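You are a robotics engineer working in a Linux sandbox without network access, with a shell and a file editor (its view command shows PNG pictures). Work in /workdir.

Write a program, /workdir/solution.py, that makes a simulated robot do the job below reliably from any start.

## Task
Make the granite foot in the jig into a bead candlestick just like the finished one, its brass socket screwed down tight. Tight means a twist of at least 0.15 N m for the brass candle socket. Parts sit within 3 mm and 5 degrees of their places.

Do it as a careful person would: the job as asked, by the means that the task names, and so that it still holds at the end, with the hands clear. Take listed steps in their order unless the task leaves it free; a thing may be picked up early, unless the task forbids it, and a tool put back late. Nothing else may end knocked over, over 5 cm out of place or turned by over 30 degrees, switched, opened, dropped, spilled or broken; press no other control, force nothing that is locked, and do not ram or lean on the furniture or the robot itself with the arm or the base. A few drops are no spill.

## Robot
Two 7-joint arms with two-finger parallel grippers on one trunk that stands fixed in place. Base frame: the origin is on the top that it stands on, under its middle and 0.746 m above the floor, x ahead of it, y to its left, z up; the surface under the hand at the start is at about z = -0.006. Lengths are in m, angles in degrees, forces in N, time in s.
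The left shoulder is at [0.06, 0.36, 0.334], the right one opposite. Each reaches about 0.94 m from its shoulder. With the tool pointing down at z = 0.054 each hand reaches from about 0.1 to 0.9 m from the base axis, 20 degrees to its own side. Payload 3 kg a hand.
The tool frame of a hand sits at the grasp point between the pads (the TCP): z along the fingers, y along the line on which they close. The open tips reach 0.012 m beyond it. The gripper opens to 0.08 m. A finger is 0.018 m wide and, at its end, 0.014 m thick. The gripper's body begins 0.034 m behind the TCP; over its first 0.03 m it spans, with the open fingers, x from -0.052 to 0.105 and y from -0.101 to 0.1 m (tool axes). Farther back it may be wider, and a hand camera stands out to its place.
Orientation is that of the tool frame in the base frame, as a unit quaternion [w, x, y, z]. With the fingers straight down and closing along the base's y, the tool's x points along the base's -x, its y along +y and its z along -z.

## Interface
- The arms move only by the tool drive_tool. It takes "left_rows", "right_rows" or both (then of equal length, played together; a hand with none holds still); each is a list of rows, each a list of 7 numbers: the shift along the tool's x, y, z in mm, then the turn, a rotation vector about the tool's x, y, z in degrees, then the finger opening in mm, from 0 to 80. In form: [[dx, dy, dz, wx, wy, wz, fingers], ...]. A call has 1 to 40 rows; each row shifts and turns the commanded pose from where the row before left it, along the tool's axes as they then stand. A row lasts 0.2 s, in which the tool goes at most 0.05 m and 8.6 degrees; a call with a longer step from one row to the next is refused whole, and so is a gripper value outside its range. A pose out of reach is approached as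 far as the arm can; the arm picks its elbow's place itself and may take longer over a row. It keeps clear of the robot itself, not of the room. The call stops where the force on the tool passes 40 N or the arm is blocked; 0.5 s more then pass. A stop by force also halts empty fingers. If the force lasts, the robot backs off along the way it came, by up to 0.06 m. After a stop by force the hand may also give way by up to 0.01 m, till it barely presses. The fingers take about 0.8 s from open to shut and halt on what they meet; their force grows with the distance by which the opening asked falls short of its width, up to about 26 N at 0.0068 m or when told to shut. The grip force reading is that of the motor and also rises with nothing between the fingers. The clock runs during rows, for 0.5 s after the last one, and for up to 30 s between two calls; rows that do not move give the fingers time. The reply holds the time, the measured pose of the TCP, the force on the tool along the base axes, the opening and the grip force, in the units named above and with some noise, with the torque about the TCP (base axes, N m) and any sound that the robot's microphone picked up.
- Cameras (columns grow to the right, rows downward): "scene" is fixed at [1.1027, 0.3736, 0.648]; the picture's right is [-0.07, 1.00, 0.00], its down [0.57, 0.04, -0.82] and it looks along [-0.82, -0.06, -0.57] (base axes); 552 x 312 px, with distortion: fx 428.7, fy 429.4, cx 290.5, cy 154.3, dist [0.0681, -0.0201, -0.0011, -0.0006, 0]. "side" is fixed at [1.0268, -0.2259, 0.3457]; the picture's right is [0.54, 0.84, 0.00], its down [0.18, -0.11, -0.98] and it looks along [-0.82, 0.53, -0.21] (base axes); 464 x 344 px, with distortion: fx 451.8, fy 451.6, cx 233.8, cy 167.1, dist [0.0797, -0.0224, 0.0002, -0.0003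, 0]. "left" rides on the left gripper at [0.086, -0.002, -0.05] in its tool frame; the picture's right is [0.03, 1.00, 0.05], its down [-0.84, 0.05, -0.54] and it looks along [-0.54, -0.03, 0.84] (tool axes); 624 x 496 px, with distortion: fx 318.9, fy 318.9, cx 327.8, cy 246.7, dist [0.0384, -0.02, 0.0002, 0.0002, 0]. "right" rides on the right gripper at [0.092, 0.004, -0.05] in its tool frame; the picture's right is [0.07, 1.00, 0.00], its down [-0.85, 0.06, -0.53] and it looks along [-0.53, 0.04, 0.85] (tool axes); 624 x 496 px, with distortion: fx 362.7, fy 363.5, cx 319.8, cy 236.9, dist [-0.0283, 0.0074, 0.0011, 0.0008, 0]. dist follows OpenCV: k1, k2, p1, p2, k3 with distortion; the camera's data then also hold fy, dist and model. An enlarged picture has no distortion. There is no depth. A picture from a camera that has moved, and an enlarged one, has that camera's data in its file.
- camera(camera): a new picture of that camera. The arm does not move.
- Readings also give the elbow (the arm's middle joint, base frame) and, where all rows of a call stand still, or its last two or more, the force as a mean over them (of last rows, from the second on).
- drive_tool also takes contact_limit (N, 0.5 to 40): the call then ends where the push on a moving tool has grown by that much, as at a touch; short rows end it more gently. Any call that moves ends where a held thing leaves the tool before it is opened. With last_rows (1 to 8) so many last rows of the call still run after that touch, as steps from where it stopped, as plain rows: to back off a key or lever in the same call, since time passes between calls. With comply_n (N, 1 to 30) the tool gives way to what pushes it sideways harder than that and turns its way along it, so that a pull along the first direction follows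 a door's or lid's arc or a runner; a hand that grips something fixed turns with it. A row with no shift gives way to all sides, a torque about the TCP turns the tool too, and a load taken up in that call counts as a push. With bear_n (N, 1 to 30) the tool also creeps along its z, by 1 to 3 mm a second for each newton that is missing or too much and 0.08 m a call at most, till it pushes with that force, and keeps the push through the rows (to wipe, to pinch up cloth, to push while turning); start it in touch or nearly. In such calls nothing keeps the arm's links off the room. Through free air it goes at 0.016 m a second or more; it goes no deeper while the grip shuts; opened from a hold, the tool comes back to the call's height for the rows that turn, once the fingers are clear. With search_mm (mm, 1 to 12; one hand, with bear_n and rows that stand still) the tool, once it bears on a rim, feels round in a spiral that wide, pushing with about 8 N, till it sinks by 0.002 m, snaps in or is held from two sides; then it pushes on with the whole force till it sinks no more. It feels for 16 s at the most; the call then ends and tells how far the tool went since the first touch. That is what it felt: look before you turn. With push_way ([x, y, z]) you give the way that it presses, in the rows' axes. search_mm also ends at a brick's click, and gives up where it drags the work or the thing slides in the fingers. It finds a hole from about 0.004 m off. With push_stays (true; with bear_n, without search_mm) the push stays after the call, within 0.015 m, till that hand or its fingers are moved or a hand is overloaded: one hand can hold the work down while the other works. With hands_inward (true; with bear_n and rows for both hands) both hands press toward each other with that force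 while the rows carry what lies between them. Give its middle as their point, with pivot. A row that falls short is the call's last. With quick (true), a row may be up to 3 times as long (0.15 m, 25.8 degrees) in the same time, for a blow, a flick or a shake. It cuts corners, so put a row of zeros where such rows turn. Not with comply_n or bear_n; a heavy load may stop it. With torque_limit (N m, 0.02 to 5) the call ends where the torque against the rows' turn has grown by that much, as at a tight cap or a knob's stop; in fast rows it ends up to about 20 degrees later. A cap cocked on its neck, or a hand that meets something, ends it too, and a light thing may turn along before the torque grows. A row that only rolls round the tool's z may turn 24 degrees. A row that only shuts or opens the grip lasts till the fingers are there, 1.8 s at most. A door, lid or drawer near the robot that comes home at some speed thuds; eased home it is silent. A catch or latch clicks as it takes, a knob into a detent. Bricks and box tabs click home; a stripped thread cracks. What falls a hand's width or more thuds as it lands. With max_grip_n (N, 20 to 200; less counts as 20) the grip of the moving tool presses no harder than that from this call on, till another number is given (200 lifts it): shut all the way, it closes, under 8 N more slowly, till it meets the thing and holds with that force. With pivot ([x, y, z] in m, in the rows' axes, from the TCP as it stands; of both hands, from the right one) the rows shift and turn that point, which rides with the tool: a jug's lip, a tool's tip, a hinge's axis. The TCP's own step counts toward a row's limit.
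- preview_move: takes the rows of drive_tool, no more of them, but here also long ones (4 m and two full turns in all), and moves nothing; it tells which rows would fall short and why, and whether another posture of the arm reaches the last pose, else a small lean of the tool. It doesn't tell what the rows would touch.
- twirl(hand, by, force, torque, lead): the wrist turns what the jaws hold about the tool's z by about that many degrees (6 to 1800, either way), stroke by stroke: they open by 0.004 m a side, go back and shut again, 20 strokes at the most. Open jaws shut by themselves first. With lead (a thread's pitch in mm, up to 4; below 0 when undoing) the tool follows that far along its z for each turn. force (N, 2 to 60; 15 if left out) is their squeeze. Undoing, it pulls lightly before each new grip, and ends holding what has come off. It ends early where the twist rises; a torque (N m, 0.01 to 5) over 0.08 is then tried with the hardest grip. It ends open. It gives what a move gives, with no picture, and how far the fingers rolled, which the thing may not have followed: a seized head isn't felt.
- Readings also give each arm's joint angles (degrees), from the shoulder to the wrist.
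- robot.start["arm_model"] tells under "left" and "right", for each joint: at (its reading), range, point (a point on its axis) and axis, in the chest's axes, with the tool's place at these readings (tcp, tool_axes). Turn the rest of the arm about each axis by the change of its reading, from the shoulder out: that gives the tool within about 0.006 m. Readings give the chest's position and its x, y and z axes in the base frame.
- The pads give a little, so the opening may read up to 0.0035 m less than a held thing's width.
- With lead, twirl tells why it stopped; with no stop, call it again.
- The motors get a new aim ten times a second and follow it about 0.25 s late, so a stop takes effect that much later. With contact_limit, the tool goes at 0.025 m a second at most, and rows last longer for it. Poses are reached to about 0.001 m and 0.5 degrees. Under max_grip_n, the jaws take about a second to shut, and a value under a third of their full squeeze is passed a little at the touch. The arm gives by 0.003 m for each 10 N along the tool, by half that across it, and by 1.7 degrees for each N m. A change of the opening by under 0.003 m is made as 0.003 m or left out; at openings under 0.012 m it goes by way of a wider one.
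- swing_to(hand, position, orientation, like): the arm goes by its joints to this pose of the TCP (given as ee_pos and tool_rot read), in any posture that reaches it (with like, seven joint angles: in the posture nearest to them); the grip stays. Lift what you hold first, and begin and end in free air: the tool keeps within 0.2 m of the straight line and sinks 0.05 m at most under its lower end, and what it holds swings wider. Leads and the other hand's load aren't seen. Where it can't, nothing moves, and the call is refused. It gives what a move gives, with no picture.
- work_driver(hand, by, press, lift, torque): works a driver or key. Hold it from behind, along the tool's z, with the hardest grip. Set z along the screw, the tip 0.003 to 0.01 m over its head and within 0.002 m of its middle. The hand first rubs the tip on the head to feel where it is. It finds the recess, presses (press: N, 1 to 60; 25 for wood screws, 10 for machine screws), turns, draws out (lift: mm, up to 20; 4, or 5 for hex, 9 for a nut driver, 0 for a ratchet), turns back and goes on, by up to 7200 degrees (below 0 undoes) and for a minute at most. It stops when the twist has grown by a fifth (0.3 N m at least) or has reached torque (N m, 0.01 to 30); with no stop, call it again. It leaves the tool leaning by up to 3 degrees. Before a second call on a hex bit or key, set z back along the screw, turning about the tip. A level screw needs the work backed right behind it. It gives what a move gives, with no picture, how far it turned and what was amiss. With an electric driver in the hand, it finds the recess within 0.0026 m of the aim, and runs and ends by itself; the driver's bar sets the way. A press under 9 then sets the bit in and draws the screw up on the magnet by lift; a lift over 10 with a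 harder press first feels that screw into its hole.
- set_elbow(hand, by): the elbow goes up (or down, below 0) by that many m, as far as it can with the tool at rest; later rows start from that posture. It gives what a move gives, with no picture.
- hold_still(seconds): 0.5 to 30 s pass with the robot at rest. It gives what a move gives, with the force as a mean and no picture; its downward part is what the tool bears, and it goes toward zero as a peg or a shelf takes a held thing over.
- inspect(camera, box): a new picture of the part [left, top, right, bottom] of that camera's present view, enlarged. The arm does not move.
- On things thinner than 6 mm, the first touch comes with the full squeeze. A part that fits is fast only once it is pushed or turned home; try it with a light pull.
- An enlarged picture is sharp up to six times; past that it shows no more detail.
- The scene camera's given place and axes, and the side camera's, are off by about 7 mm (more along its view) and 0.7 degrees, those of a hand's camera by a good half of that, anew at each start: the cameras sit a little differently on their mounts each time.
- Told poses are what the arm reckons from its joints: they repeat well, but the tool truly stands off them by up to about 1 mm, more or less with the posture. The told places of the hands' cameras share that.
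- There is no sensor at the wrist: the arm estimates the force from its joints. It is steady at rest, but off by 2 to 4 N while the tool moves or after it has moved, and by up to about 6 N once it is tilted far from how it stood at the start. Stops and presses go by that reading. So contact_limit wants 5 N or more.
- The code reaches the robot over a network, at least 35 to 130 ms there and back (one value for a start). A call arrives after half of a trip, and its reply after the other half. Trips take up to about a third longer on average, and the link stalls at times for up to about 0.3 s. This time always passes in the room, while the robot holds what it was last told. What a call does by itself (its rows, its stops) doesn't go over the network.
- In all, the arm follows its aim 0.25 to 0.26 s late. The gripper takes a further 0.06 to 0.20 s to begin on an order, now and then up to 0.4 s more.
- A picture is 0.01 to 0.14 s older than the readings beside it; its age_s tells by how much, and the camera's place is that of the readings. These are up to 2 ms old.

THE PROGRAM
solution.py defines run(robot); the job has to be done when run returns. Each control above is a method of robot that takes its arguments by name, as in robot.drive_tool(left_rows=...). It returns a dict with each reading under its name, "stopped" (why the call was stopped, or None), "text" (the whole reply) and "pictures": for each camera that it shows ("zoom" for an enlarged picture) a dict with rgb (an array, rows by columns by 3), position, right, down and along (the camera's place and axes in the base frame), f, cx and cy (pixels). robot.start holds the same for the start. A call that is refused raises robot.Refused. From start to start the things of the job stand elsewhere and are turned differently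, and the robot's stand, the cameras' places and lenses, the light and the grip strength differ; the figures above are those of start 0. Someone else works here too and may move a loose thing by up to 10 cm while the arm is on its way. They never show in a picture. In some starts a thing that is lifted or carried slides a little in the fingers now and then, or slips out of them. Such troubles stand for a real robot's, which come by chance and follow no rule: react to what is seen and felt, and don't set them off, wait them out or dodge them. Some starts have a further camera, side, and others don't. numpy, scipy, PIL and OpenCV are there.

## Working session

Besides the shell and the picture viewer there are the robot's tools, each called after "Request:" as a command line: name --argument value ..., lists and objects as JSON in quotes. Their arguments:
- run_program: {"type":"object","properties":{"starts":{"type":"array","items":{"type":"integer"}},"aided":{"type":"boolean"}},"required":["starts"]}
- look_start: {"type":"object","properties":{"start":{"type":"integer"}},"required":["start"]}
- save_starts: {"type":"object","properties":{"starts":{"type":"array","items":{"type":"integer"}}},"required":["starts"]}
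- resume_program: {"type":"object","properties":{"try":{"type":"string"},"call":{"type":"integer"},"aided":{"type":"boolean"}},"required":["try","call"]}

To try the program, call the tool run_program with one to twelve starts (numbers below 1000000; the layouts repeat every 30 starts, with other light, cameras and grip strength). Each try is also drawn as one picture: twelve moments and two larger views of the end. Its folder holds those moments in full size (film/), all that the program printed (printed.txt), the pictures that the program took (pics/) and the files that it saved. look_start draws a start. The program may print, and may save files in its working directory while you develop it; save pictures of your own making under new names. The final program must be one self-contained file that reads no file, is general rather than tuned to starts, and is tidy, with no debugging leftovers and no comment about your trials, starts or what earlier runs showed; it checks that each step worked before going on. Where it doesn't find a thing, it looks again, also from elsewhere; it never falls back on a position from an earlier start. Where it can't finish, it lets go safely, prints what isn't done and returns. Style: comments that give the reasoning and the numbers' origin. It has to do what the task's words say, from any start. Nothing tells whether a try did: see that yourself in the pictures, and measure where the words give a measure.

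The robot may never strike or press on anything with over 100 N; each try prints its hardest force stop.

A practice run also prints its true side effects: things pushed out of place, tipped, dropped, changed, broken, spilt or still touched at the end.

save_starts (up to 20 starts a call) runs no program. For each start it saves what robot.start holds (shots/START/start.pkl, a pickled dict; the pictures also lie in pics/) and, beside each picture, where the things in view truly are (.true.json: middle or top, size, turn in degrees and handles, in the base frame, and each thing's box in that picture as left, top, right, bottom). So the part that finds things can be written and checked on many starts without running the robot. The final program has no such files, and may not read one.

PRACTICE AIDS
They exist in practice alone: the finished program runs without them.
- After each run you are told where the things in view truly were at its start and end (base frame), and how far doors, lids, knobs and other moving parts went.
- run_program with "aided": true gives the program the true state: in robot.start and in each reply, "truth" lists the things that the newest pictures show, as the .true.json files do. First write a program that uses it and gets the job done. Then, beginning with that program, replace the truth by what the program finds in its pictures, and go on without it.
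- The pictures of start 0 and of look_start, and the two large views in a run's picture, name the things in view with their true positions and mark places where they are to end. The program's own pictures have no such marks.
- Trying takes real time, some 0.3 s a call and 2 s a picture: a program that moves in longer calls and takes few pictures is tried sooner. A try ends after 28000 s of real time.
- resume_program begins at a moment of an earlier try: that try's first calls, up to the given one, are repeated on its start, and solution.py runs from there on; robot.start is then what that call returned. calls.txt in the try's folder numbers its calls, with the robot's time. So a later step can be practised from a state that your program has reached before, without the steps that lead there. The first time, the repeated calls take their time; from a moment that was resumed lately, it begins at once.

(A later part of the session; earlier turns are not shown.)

```bash
cd /workdir && cat src/40_rig.py
```

```text
# ---------------------------------------------------------------------------
# Driving the robot
# ---------------------------------------------------------------------------

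OPEN = 0.08
GRIP_N = 20             # the lightest grip there is; it holds every part
NO_LIMIT = 200          # lifts that limit
TOUCH_N = 7             # just over the error of the force reading on a moving arm
RESTING = np.array([-110, -20, 0, 125, 0, 75, -45.0])   # hand high up, behind its own side
LOOK_DOWN = 33          # the tool's tilt at which its camera looks straight down

# Edges of one finger pad that its camera sees, as (x, y beyond the pad's face, z) in mm.
PAD_EDGES = MM * np.array([
    [(8.7, 9.3, -4.4), (8.7, 9.3, 7.0)], [(8.7, 0.8, -5.4), (8.7, 8.3, -5.4)], [(8.7, -0.2, -4.9), (8.7, -0.2, 0.6)],
    [(8.2, -0.2, -5.4), (3.3, -0.2, -5.4)], [(-8.2, -0.2, -5.4), (-3.3, -0.2, -5.4)],
    [(-8.7, 0.3, -5.4), (-8.7, 6.8, -5.4)], [(7.3, 0.8, 11.0), (7.3, 8.3, 11.0)], [(8.2, -0.2, 1.1), (3.3, -0.2, 1.1)],
    [(8.2, -0.2, 5.7), (3.3, -0.2, 5.7)], [(-8.7, -0.2, -4.9), (-8.7, -0.2, 0.6)]])


def cover_fingers(view, position, rotation, width):
    pad = grid_points([-9.2, 9.2], [-0.7, 14.5], [-6, 11.3])
    shank = np.vstack([grid_points([-9.2, 9.2], [9, 16], [-5]), grid_points([-11, 11], [6, 28], [-34])])
    for corners, side in itertools.product((pad, shank), (-1, 1)):
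        view.cover(position + (corners * MM + [0, width / 2, 0]) * [1, side, 1] @ rotation.T)


@dataclass
class Option:
    """One way to do a step: the arm gets to the first pose and goes on through the others by rows.
    Where that pose is too hemmed in for a swing, the hand comes down to it from a height above."""
    room: Surroundings
    poses: list
    cost: float = 0.0
    detail: object = None
    then: tuple = ()            # poses for what follows the step
    above: float = 0.0
    joints: np.ndarray = None   # where the swing ends

    @property
    def hand(self):
        return self.room.hand

    def whole_way(self):
        position, rotation = self.poses[0]
        down = line(position + self.above * UP, position, rotation)[:-1] if self.above else []
        return [*down, *self.poses, *self.then]


def line(first, last, rotation):
    """Poses along a straight way, near enough together for the clearance checks."""
    count = int(np.linalg.norm(last - first) / 0.02) + 2
    return [(position, rotation) for position in np.linspace(first, last, count)]


def strain(hand, joints):
    """Cost of postures near a joint's end, near a singularity or twisted out of the usual."""
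    near_end = np.maximum(1 - np.minimum(joints - JOINT_LOW, JOINT_HIGH - joints) / 20, 0)
    weakest = np.linalg.svd(jacobians(link_frames(hand, joints)), compute_uv=False)[:, -1]
    return (4 * (near_end ** 2).sum(1) + 4 * np.maximum(1 - weakest / 0.07, 0) ** 2
            + (np.abs(joints[:, 2]) + 0.5 * np.abs(joints[:, 4])) / 120 + (joints[:, 2] / 75) ** 2)


def tightness(gap):
    return 4 * np.maximum(1 - gap / 0.015, 0) ** 2


class Rig:
    """The robot with its newest readings, its cameras' corrections and safe moves."""

    def __init__(self, robot):
        self.robot = robot
        self.reading = robot.start
        self.opening = {hand: OPEN for hand in HANDS}
        self.mount_error = {hand: np.zeros(6) for hand in HANDS}
        self.rng = np.random.default_rng(0)
        self.last_goal = RESTING
        self.unlucky = np.zeros((0, 7))     # postures from which a step has failed
        self.mounted = {}       # each hand's camera in its tool frame
        for hand in HANDS:
            position, rotation = self.pose(hand)
            view = self.mounted[hand] = View(robot.camera(camera=hand)["pictures"][hand])
            view.eye, view.axes = (view.eye - position) @ rotation, view.axes @ rotation

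    def pose(self, hand):
        w, x, y, z = self.reading[f"{hand}_tool_rot"]
        return np.array(self.reading[f"{hand}_ee_pos"], float), Rotation.from_quat([x, y, z, w]).as_matrix()

    def joints(self, hand):
        return np.array(self.reading[f"{hand}_joint angles"], float)

    def width(self, hand):
        return self.reading[f"{hand}_width"]

    def twist(self, hand):
        return self.reading[f"{hand}_ft_torque"][2]

    def holds(self, hand):
        return self.width(hand) > 0.008 and self.reading[f"{hand}_gripper_force"] > GRIP_N / 4

    def call(self, control, **arguments):
        """Run a control that moves the robot. Returns why it was stopped, or None."""
        holding = [hand for hand in HANDS if self.holds(hand)]
        try:
            self.reading = getattr(self.robot, control)(**arguments)
        except self.robot.Refused as refusal:
            raise Setback(f"{control} was refused: {refusal}") from None
        if any(self.opening[hand] == 0 and not self.holds(hand) for hand in holding):
            raise Slipped
        return self.reading["stopped"]

    # Straight moves

    def rows(self, hand, poses, speed):
        rows = []
        position, rotation = self.pose(hand)
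        for goal, goal_rotation in poses:
            twist = Rotation.from_matrix(rotation.T @ goal_rotation).as_rotvec(degrees=True)
            count = int(max(np.linalg.norm(goal - position) / (0.2 * speed), np.linalg.norm(twist) / 8)) + 1
            for _ in range(count):
                rows.append([*(goal - position) @ rotation / count / MM, *twist / count, self.opening[hand] / MM])
                rotation = rotation @ Rotation.from_rotvec(twist / count, degrees=True).as_matrix()
            position = goal
        return {f"{hand}_rows": np.array(rows).tolist()}

    def can_follow(self, room, poses):
        """Whether rows get through these poses from the posture that the arm really has now."""
        track, _ = follow(room.hand, self.joints(room.hand), poses)
        try:
            preview = self.robot.preview_move(**self.rows(room.hand, poses, 1.0))
        except self.robot.Refused:
            return False
        return "fall short" not in preview["text"] and room.link_gap(track[0]).min() > 2 * MM - ELBOW_DOUBT

    def move(self, hand, position, rotation, speed=0.05, via=()):
        """A move through free air, straight or by way of other poses."""
        if stopped := self.call("drive_tool", **self.rows(hand, [*via, (position, rotation)], speed)):
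            raise Setback(f"the {hand} hand was stopped: {stopped}")
        if np.linalg.norm(self.pose(hand)[0] - position) > 4 * MM:
            raise Setback(f"the {hand} hand fell short of its aim")

    def feel(self, hand, position, rotation, speed=0.025):
        """A slow straight move that ends at a touch. Returns the distance that was left."""
        self.call("drive_tool", contact_limit=TOUCH_N, **self.rows(hand, [(position, rotation)], speed))
        return np.linalg.norm(self.pose(hand)[0] - position)

    def feel_for_hole(self, hand):
        """Bear down lightly and feel round in a small spiral till the held part has sunk home."""
        down = -UP @ self.pose(hand)[1]
        self.call("drive_tool", bear_n=TOUCH_N, search_mm=2, push_way=down.tolist(), **{f"{hand}_rows": [[0] * 7] * 3})

    def roll_to(self, hand, position, rotation):
        """Roll about the fingers' own direction, for which rows may be three times as long."""
        now, turned = self.pose(hand)
        roll = Rotation.from_matrix(turned.T @ rotation).as_rotvec(degrees=True)[2]
        count = int(abs(roll) / 23) + 1
        self.call("drive_tool", **{f"{hand}_rows": [[0, 0, 0, 0, 0, roll / count, self.opening[hand] / MM]] * count})
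        self.move(hand, position, rotation)

    def fingers(self, hand, opening, limit=GRIP_N):
        self.opening[hand] = min(opening, OPEN)
        self.call("drive_tool", max_grip_n=limit, **{f"{hand}_rows": [[0] * 6 + [float(self.opening[hand] / MM)]] * 2})

    # Swings

    def weigh(self, option, afresh):
        """Check an option in ever dearer stages. Each yields it with its cost so far; the last with its posture."""
        yield option
        hand, room, (position, rotation) = option.hand, option.room, option.poses[0]
        heights = (0, 0.04, 0.08, 0.12, 0.16) if len(option.poses) > 1 else (0,)
        if room.hand_gap(option.poses) < 2 * MM:
            return
        for above in heights:
            if room.hand_gap([(position + above * UP, rotation)], OWN_GAP) > 0.012:
                break
        else:
            return
        poses = replace(option, above=above).whole_way()
        gap = room.hand_gap(poses)
        if gap < 2 * MM:
            return
        yield (option := replace(option, above=above, cost=option.cost + tightness(gap) + 5 * above))

        joints = postures_for(hand, *poses[0])
        if not len(joints):
            return
        failures = (joint_distance(joints[:, None], self.unlucky) < 2 * ALIKE).sum(1)
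        distances = 0 if afresh else joint_distance(joints, self.joints(hand))
        costs = option.cost + strain(hand, joints) + 1.5 * failures + distances / 150
        yield replace(option, cost=costs.min())

        order = np.argsort(costs)[::2]
        order = order[room.link_gap(joints[order]) > 2 * MM][:12]
        if not len(order):
            return
        track, through = follow(hand, joints[order], poses)
        gaps = room.link_gap(track.reshape(-1, 7)).reshape(len(order), -1).min(1)
        costs = costs[order] + tightness(gaps) + np.maximum(strain(hand, track[:, -1]) - strain(hand, track[:, 0]), 0)
        costs[~through | (gaps < 2 * MM)] = np.inf
        if np.isfinite(costs.min()):
            yield replace(option, cost=costs.min(), joints=joints[order[costs.argmin()]])

    def workable(self, options, afresh=False):
        """The options that the arm can follow without touching anything, best first, with their postures.
        The way from the present posture counts too, unless the options are weighed afresh for later.
        A stage only adds cost, so an option's next stage can wait till it is the cheapest."""
        stages = heapq.merge(*(self.weigh(option, afresh) for option in options), key=lambda option: option.cost)
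        return (option for option in stages if option.joints is not None)

    def travel(self, room, goal):
        """Swing along a free way. A leg that is refused or ends in another posture is shunned from then on."""
        hand, shunned, self.last_goal = room.hand, [], goal
        while len(shunned) < 4 and all(joint_distance(posture, goal) > 1 for posture in shunned):
            way = find_way(room, self.joints(hand), goal, shunned, self.rng)
            missed = next((posture for posture in short_legs(hand, way) if not self.swing(hand, posture)), None)
            if missed is None:
                return
            shunned.append(missed)
        raise Setback(f"the {hand} arm would not swing there")

    def swing(self, hand, joints):
        """Returns whether the arm got to this posture."""
        tool = link_frames(hand, joints)[0, 6]
        quaternion = np.roll(Rotation.from_matrix(tool[:3, :3]).as_quat(), 1)
        try:
            stopped = self.call("swing_to", hand=hand, position=tool[:3, 3].tolist(),
                                orientation=quaternion.tolist(), like=joints.tolist())
        except Setback:
            return False
        if stopped:
            raise Setback(f"the {hand} arm was stopped on its way: {stopped}")
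        return joint_distance(self.joints(hand), joints) < ALIKE

    # Pictures

    def enlarged(self, hand, low, high):
        """Only enlarged pictures are used: they are sharper and truer in colour than plain ones."""
        box = [int(value) for value in (*low, *high)]
        view = View(self.robot.inspect(camera=hand, box=box)["pictures"]["zoom"], self.mount_error[hand])
        cover_fingers(view, *self.pose(hand), self.width(hand))
        return view

    def close_up(self, hand, point, reach):
        """An enlarged picture of what lies within reach of a point."""
        position, rotation = self.pose(hand)
        camera, point = self.mounted[hand], (point - position) @ rotation
        corners = camera.project(point + reach * np.vstack([camera.axes, -camera.axes]))
        share = np.clip((np.ptp(corners, axis=0) / camera.size).max(), 1 / 6, 0.9)      # sharp up to six times
        low = np.clip(camera.project(point) - share * camera.size / 2, 0, (1 - share) * camera.size)
        return self.enlarged(hand, low, low + share * camera.size)

    def quarters(self, hand):
        """The whole field of view as four overlapping enlargements."""
        size = self.mounted[hand].size
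        return [self.enlarged(hand, corner * size, (corner + 0.56) * size)
                for corner in np.array(list(itertools.product((0, 0.44), repeat=2)))]

    def viewpoint(self, hand, target, distance, yaw, tilt):
        """The pose with this yaw and tilt whose camera has the target in the middle of its picture."""
        camera, rotation = self.mounted[hand], tool_rotation(yaw, tilt)
        return target - rotation @ (camera.eye + distance * camera.axes[2]), rotation

    def calibrate(self, hand, before, after):
        """The told pose of a hand camera is off by more than a bead's bore forgives.

        The finger pads, at known places close by, show how it is shifted. How it is tilted
        shows far off: before and after are pictures from one place with the hand turned round."""
        edges = {}
        for opening in (0.024, 0.05, OPEN):
            self.fingers(hand, opening)
            position, rotation = self.pose(hand)
            for side in (-1, 1):
                lines = position + (PAD_EDGES + [0, self.width(hand) / 2, 0]) * [1, side, 1] @ rotation.T
                edges[self.close_up(hand, lines[1].mean(0), 0.018)] = (
                    np.linspace(lines[:, 0], lines[:, 1], 8).reshape(-1, 3),
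                    np.tile(unit(lines[:, 1] - lines[:, 0]), (8, 1)))

        def fit_pads(first):
            def place(x, points, view):
                shift, rotation = (first + x)[:3], Rotation.from_rotvec((first + x)[3:]).as_matrix()
                return view.eye + ((points - view.eye) @ view.axes.T - shift) @ rotation @ view.axes

            def model(x, view):
                in_picture = view.holds(view.project(place(x, edges[view][0], view)))
                return [values[in_picture] for values in edges[view]]

            spread = [4 * MM] * 3 + [1e-8, 1e-8, 0.01]
            x, found = fit_edges(edges, model, place, spread, narrowing(0.6 * MM, 0.07 * MM))
            return first + x, found

        shifts = shifts_within(0.5 * MM, 12 * MM, 6 * MM) * [1, 1, 3]      # it is off most along its view
        scores = sum(agreement(view, points, outline_in(view, points, tangents)[1], -shifts @ view.axes, 3.0).mean(1)
                     for view, (points, tangents) in edges.items())
        error, found = max((fit_pads(np.r_[shift, 0, 0, 0]) for shift in shifts[np.argsort(-scores)[:12:3]]),
                           key=lambda fit: fit[1])
        marks = [(pair, common_features(*pair)) for pair in itertools.product(before, after)]
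        if found < SEEN or sum(pixels.shape[1] for _, pixels in marks) < 20:
            raise Setback(f"the {hand} camera shows too little to be checked")

        def tilted(tilt):
            """The error with this tilt, taken about the pads so that they stay where they are seen."""
            return error + np.r_[np.cross([*tilt, 0], self.mounted[hand].axes @ self.mounted[hand].eye), tilt, 0]

        def mismatch(tilt):
            for view in before + after:
                view.correct(tilted(tilt))
            return np.vstack([a.on_level(pixels[0], 0) - b.on_level(pixels[1], 0) for (a, b), pixels in marks]).ravel()

        tilt = least_squares(mismatch, [0, 0], loss="soft_l1", f_scale=0.3 * MM, gtol=None).x
        self.mount_error[hand] = fit_pads(tilted(tilt))[0]
```

```bash
cd /workdir && cat src/50_bench.py
```

```text
# ---------------------------------------------------------------------------
# The bench: what stands where, and looking to find out
# ---------------------------------------------------------------------------

SURVEY_HEIGHT = 0.56    # from here a hand camera shows about a metre of the table
NEAR_HEIGHT = 0.43      # the lowest at which the hand passes over everything
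WORK_RADIUS = 0.49      # round the jig; the job's things stand within it, other jobs' beyond
NO_BALLS = np.zeros((0, 4))
ANY_PART = np.array([(0, 0, 0.0045, 0.031)])    # a ball round whichever part is between the pads


def other(hand):
    return HANDS[hand == "left"]


class Bench:
    def __init__(self, rig):
        self.rig = rig
        scene = View(rig.robot.camera(camera="scene")["pictures"]["scene"])
        aim = scene.on_level(scene.middle, 0)       # the scene camera is aimed roughly at the work
        self.middle = np.clip(aim, [0.25, -0.55, 0], [0.45, 0.55, 0])
        self.patches = []           # nothing is surveyed yet, so the arms stay high
        self.table = 0.0
        self.scale = 1.0
        self.post = None            # the collar and rod of the foot in the jig
        self.jig_yaw = 0.0
        self.sample = None          # the pan and socket of the finished candlestick
        self.loose = {}             # parts on the table, as last seen
        self.ever_taken = []        # all the places where parts have been seen
        self.clutter = NO_BALLS     # other things near the part last looked for
        self.wide_clutter = None    # and all round the jig
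        self.guessed = []           # places of doubtful matches that have been tried
        self.stack = []             # parts on the rod
        self.hand = None            # the hand at work
        self.way_out = []           # the places by which it gets free again

    # Getting about

    def plate(self):
        return Block(self.post.middle, self.table + PLATE_HEIGHT * self.scale,
                     half=(PLATE_HALF * self.scale,) * 2, yaw=self.jig_yaw)

    def candlestick_blocks(self):
        if not self.patches:
            return []
        foot, sample = self.post.at(0), self.sample
        slab, cleat = SLAB_HALF * self.scale, CLEAT_REACH * self.scale
        blocks = [Block(foot, foot[2], half=(slab, slab), yaw=self.jig_yaw),
                  Block(foot, foot[2] - 0.005, half=(cleat, 0.7 * slab), yaw=self.jig_yaw),
                  Block(foot, foot[2] - 0.005, half=(0.7 * slab, cleat), yaw=self.jig_yaw),
                  Block(foot, self.post.at(1)[2], THREAD.radius),
                  Block(sample.middle, self.table + 0.025, 0.055), Block(sample.middle, sample.at(1)[2] + 0.005, 0.023),
                  Block(sample.middle, sample.middle[2], 0.036, bottom=sample.at(0)[2] - 0.005)]
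        return blocks + [self.block_round(body) for body in self.stack]

    @staticmethod
    def block_round(body):
        upright = abs(body.axis[2]) > 0.95
        half_height = body.height / 2 if upright else body.radius
        top, bottom = body.middle[2] + half_height, body.middle[2] - half_height
        if upright:
            return Block(body.middle, top, body.radius, bottom=bottom)
        yaw = np.degrees(np.arctan2(body.axis[1], body.axis[0]))
        return Block(body.middle, top, 0.004, (body.height / 2 - 0.003, body.radius - 0.004), yaw, bottom)

    def blocks(self, without=None):
        if not self.patches:
            return []
        parts = [self.block_round(body) for name, body in self.loose.items() if name != without]
        return self.candlestick_blocks() + [self.plate()] + parts

    def room(self, hand, tool=None, without=None, clutter=NO_BALLS, other_joints=RESTING):
        """The surroundings of one arm; as a rule the other one rests meanwhile."""
        frames = link_frames(other(hand), other_joints)
        links = LINK_BALLS[other(hand)] + [np.array([(0, 0, -0.07, 0.125)])]
        balls = np.vstack([TRUNK_BALLS, clutter, *(carried(frames[:, i], link)[0] for i, link in enumerate(links))])
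        return Surroundings(hand, hand_balls(OPEN) if tool is None else tool, self.blocks(without),
                            balls, self.table, self.patches)

    def travel(self, hand, joints):
        tool = np.vstack([hand_balls(self.rig.width(hand)), ANY_PART if self.rig.holds(hand) else NO_BALLS])
        self.rig.travel(self.room(hand, tool, other_joints=self.rig.joints(other(hand))), joints)

    def rest(self, hand):
        if np.abs(self.rig.joints(hand) - RESTING).max() > 15:
            self.travel(hand, RESTING)

    def go(self, options, purpose):
        """Get to the first pose of the best option that turns out to be reachable."""
        self.leave()
        reason, failed = "no posture is clear", []
        untried = (option for option in self.rig.workable(options)
                   if all(joint_distance(option.joints, joints) > ALIKE for joints in failed))
        for option in itertools.islice(untried, 8):
            try:
                self.rest(other(option.hand))
                self.travel(option.hand, option.joints)
                if len(option.poses) == 1 or self.rig.can_follow(option.room, option.whole_way()[1:]):
                    break
                reason = "the arm would not get through"
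            except Setback as setback:
                reason = setback
            failed.append(option.joints)
        else:
            raise Setback(f"could not get into place to {purpose}: {reason}")
        self.hand, (position, rotation) = option.hand, option.poses[0]
        self.way_out = [position, position + option.above * UP]
        if option.above and self.rig.feel(option.hand, position, rotation) > 3 * MM:
            raise Setback(f"the hand touched something on its way to {purpose}")
        return option

    def leave(self):
        """Back up the way the hand came, till it is free to swing."""
        while self.way_out:
            (position, rotation), goal = self.rig.pose(self.hand), self.way_out.pop(0)
            try:
                if goal[2] > position[2] + 2 * MM:
                    self.rig.move(self.hand, goal, rotation, speed=0.035)
            except Slipped:     # that ends a move early
                self.way_out.insert(0, goal)
                raise

    # Looking

    def look_down(self, point, height, hands=HANDS, yaws=range(0, 360, 30), leeway=(0, 0.08, 0.16, 0.3)):
        """Put a camera over a point, or as near as it gets. Returns the hand and its yaw."""
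        rooms = [self.room(hand) for hand in hands]
        for away in leeway:
            places = [at_height(point + away * heading(way), 0) for way in range(0, 360 if away else 1, 60)]
            options = [Option(room, [self.rig.viewpoint(room.hand, place, height, yaw, LOOK_DOWN)],
                              self.sight_cost(point, place + height * UP), yaw)
                       for room in rooms for place in places for yaw in yaws]
            with contextlib.suppress(Setback):
                option = self.go(options, "look down")
                return option.hand, option.detail
        raise Setback("no camera gets over the place to be looked at")

    def from_two_sides(self, point, distance, slope=45, yaws=range(0, 360, 15)):
        """Aim a camera down this slope at a point from one side, then from another. Yields the hand each time.
        A little chance in the choice makes a second try look from elsewhere."""
        for _ in range(2):
            options = []
            for room, yaw, further in itertools.product(map(self.room, HANDS), yaws, (0, 0.08, 0.18)):
                pose = self.rig.viewpoint(room.hand, point, distance + further, yaw, LOOK_DOWN - 90 + slope)
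                cost = 12 * further + self.sight_cost(point, pose[0]) + self.rig.rng.random()
                options.append(Option(room, [pose], cost, yaw))
            option = self.go(options, "look from the side")
            yield option.hand
            yaws = [option.detail + side * more for side in (-1, 1) for more in range(60, 136, 15)]

    def sight_cost(self, point, eye):
        """High where the trunk or the sample stands in the line of sight."""
        line = np.array(ball_row(point + 0.06 * unit(eye - point), eye, 0.025, 15))
        blocks = TRUNK_BLOCKS + [block for block in self.candlestick_blocks() if apart(block.middle, point) > 0.03]
        return 10 * (min(ball_gap(line, TRUNK_BALLS), *(block.gap(line).min() for block in blocks)) < 0)

    def lookouts(self):
        """Places to look down from, nearest to the work first; together they show all that is in reach."""
        places = [*grid_points([0.2, 0.55], np.arange(-0.7, 0.71, 0.35), [0]),
                  *grid_points([-0.1], [-0.65, -0.18, 0.18, 0.65], [0])]
        return sorted(places, key=lambda place: apart(place, self.middle))

    # The first survey

    def check_cameras(self):
        """Calibrate both hand cameras over the work. Returns the pictures taken for it."""
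        for hand in HANDS:
            position, rotation = self.rig.pose(hand)
            self.rig.move(hand, at_height(position, max(position[2], Surroundings.UNSEEN_HEIGHT + 0.05)), rotation)
        views = []
        for hand in sorted(HANDS, key=lambda hand: -apart(SHOULDER[hand], self.middle)):
            for share in (0, 0.3, 0.6, 1):      # failing that, ever nearer to where this arm works at ease
                point = self.middle + share * (SHOULDER[hand] * [1, 0.5, 0] + [0.35, 0, 0] - self.middle)
                with contextlib.suppress(Setback):
                    _, yaw = self.look_down(point, SURVEY_HEIGHT, [hand], leeway=[0])
                    before = self.rig.quarters(hand)
                    self.look_down(point, SURVEY_HEIGHT, [hand], range(yaw + 120, yaw + 241, 30), leeway=[0])
                    after = self.rig.quarters(hand)
                    self.rig.calibrate(hand, before, after)
                    views += before + after
                    break
            else:
                raise Setback(f"the {hand} camera could not be checked")
        return views

    def find_candlesticks(self, views):
        """Find the bare foot and the finished candlestick; both stand on speckled slabs."""
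        tried = []
        for lookout in self.lookouts():
            for place in granite_places(views):
                known = [body.middle for body in (self.post, self.sample) if body]
                if (len(known) < 2 and all(apart(place, p) > 0.08 for p in known)
                        and sum(apart(place, p) < 0.04 for p in tried) < 2):
                    tried.append(place)
                    with contextlib.suppress(Setback):
                        self.examine(place)
            if self.post and self.sample:
                self.middle, self.patches = self.post.middle, [(self.post.middle, WORK_RADIUS)]
                return
            views = self.rig.quarters(self.look_down(lookout, SURVEY_HEIGHT)[0])
        raise Setback("did not find " + ("the finished candlestick" if self.post else "the foot in its jig"))

    def examine(self, place):
        """See whether a slab carries a bare rod, or a pan and a socket. The sample may be stouter or slimmer."""
        base, top = at_height(place, PLATE_HEIGHT + SLAB_HEIGHT), at_height(place, PAN_LEVEL + 0.014)
        low, high = zip(*[[self.rig.close_up(hand, point, 0.055) for point in (base, top)]
                          for hand in self.from_two_sides((base + top) / 2, 0.4)])
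        crowns = [Body("sample", CROWN.stretched(factor), top, UP, 1.0) for factor in (0.91, 1, 1.1)]
        crown, finished = locate(high, crowns, 2 * MM, shifts_within(2 * MM, 0.028, 0.022), 8, grow=0.05)
        post, bare = locate_post(low, high, base, 0.026)
        if bare > max(finished, SEEN):
            self.post = post
        elif finished > SEEN:
            self.sample = crown

    def measure_foot(self):
        """From close by, the heights of collar and rod tip give the parts' scale and the table's height."""
        base, tip = self.post.at(0), self.post.at(1)
        low, high, wide = zip(*[[self.rig.close_up(hand, *aim) for aim in ((base, 0.025), (tip, 0.025), (base, 0.09))]
                                for hand in self.from_two_sides(self.post.middle, 0.24)])
        post, found = locate_post(low, high, base, 0.008)
        if found < SEEN:
            raise Setback("the rod and its collar are not seen clearly")
        self.post, self.scale = post, post.scale
        self.table = post.at(0)[2] - (SLAB_HEIGHT + PLATE_HEIGHT) * post.scale
        squares = (at_height(post.middle, self.plate().top), PLATE_HALF), (post.at(0), SLAB_HALF)
        self.jig_yaw = max(range(0, 90, 2), key=lambda yaw: sum(
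            support(wide, lambda view: square_outline(middle, half * post.scale, yaw), np.zeros((1, 3)), 3 * MM)[0]
            for middle, half in squares))

    def read_candlestick(self, crown, level):
        """From low down, so that the pan does not hide the top bead."""
        middle = at_height(crown.middle, level + 0.09)
        views = [self.rig.close_up(hand, middle, 0.075) for hand in self.from_two_sides(middle, 0.28, slope=27)]
        return read_beads(views, crown, level)

    # Loose parts

    def level_at(self, point):
        """Height of what a loose part lies on: the table or, if it rolled there, the jig's plate."""
        plate = self.plate()
        return plate.top if plate.gap(np.array([*at_height(point, self.table), 0])) < 0 else self.table

    def scan(self, place, height, wanted):
        """Look from above for the wanted part, and keep track of the others.
        Returns how sure its best match is, that match and the pictures."""
        hand, _ = self.look_down(place, height)
        views = self.rig.quarters(hand)
        for view, block in itertools.product(views, self.candlestick_blocks() + TRUNK_BLOCKS):
            view.cover(block.corners())
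        for name in SHAPES:
            known = self.loose.get(name)
            below = known and apart(known.middle, views[0].eye) < 0.25
            if name != wanted and (known and not below or name in [body.name for body in self.stack]):
                continue
            roughs = self.candidates(views, name)
            if below and name != wanted and any(apart(rough.middle, known.middle) < 0.01 for rough in roughs):
                body, found = known, SURE
            else:
                body, found = self.best_confirmed(hand, [known] * bool(below) + roughs[:5 if name == wanted else 2])
            if name == wanted:
                sighting = found, body, views
            if found >= SURE:
                self.note(body)
                for view in views:      # so that it is not taken for another part as well
                    view.cover(body.outline(view)[0])
        if self.wide_clutter is None:
            self.wide_clutter = self.clutter_in(views, self.middle, 0.4)
        return sighting

    def note(self, body):
        """Remember where a part lies; whatever was thought to lie there has gone."""
        self.loose = {name: old for name, old in self.loose.items() if apart(old.middle, body.middle) > 0.018}
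        self.loose[body.name] = body
        self.ever_taken.append(at_height(body.middle, self.table))

    def best_confirmed(self, hand, roughs):
        best = None, 0.0
        for rough in roughs:
            best = max(best, self.confirm(hand, rough), key=lambda fit: fit[1])
            if best[1] > SURE + 0.05:
                break
        return best

    def candidates(self, views, name):
        """Rough poses that a part may have in pictures from above, likeliest first."""
        rated, reach = [], max(0.4 * SHAPES[name].height, 0.009)    # a long part is roundest off its middle
        for view in views:
            for pixel in likely_pixels(view, name, self.scale):
                level = self.level_at(view.on_level(pixel, self.table + 0.015))
                guesses = resting_poses(name, self.scale, view, pixel, level, 20)
                score, body = next(matches([view], guesses, 1.5 * MM, shifts_within(1.5 * MM, reach)))
                rated.append((score * colour_match([view], body), body.middle, body))
        return [body for score, _, body in well_apart(rated, 0.02) if score > 0.12]

    def confirm(self, hand, rough):
        """A part's exact pose from a close-up, and how sure it is: not at all if another part fits better there."""
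        view = self.rig.close_up(hand, rough.middle, max(rough.radius, rough.height / 2) + 0.016)
        body, found, colour = self.fit_resting(view, rough.name, rough.middle)
        for name in WOOD_LIKE if rough.name in WOOD_LIKE else ():
            if name != rough.name and SEEN < found < 1.5 * SURE:
                rival, rival_found, rival_colour = self.fit_resting(view, name, body.middle)
                if rival_found * rival_colour > found * colour and apart(rival.middle, body.middle) < 0.015:
                    return body, 0.0
        return body, found

    def fit_resting(self, view, name, near):
        """The best resting pose near a place, the share of its outline found and the match of its colour.
        That share counts for less where the part is half hidden, too dark or far from the work."""
        guesses = resting_poses(name, self.scale, view, view.project(near), self.level_at(near), 10)
        body, found = locate([view], guesses, MM, shifts_within(MM, 0.012), 8, shift=(5, 5, 0), lean=3, grow=0.005)
        colour = colour_match([view], body)
        found *= min(view.shows(body.outline(view)[0]).mean() / 0.8, 1) * (colour > RIGHT_COLOUR)
        found *= 1 if apart(body.middle, self.middle) < WORK_RADIUS else 0.7
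        if name == "cream":     # its ribs blur its outline, which its whiteness makes up for
            found *= np.interp(paleness(view, body), (1.3, 1.8), (0.5, 1.2))
        return replace(body, scale=self.scale), found, colour

    def find(self, name):
        """Look for a part from straight above where it was last seen, then all round the work.
        Only if a whole round shows no clear match is the best doubtful one tried, and none of those twice."""
        looks = [(place, SURVEY_HEIGHT) for place in [self.middle] + self.lookouts()]
        if name in self.loose:
            looks.insert(0, (self.loose[name].middle, NEAR_HEIGHT))
        best, body, views = SEEN, None, None
        for place, height in looks:
            with contextlib.suppress(Setback):
                found, match, pictures = self.scan(place, height, name)
                if found >= SURE or found > best and all(apart(match.middle, old) > 0.02 for old in self.guessed):
                    best, body, views = found, match, pictures
            if best >= SURE:
                break
        else:
            if body is None or len(self.guessed) > 3:
                raise Missing(f"did not find the {name} part")
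            self.guessed.append(body.middle)
        self.note(body)
        if height != NEAR_HEIGHT:
            with contextlib.suppress(Setback):
                _, _, views = self.scan(body.middle, NEAR_HEIGHT, name)
        del self.patches[1:]
        self.clutter = self.clutter_in(views, body.middle, 0.18)
        return self.loose.setdefault(name, body)

    def clutter_in(self, views, middle, reach):
        """Balls on whatever else may be in the hand's way: things darker than shade,
        or greener than wood as the sample's sign is."""
        cells = at_height(middle, self.table + 0.015) + shifts_within(0.01, reach)
        odd = np.zeros(len(cells), bool)
        for view in views:
            for block in self.blocks() + TRUNK_BLOCKS + BASE_PLATES:
                view.cover(replace(block, radius=block.radius + 0.008).corners())
            shown = view.shows(cells)
            red, green, blue = view.colours(cells[shown]).T + 5
            odd[shown] |= (red < 0.85 * green) | (red + green + blue < 0.35 * np.percentile(view.rgb.sum(2), 25))
        return np.column_stack([cells[odd] + 0.012 * UP, np.full(odd.sum(), 0.01)])
```

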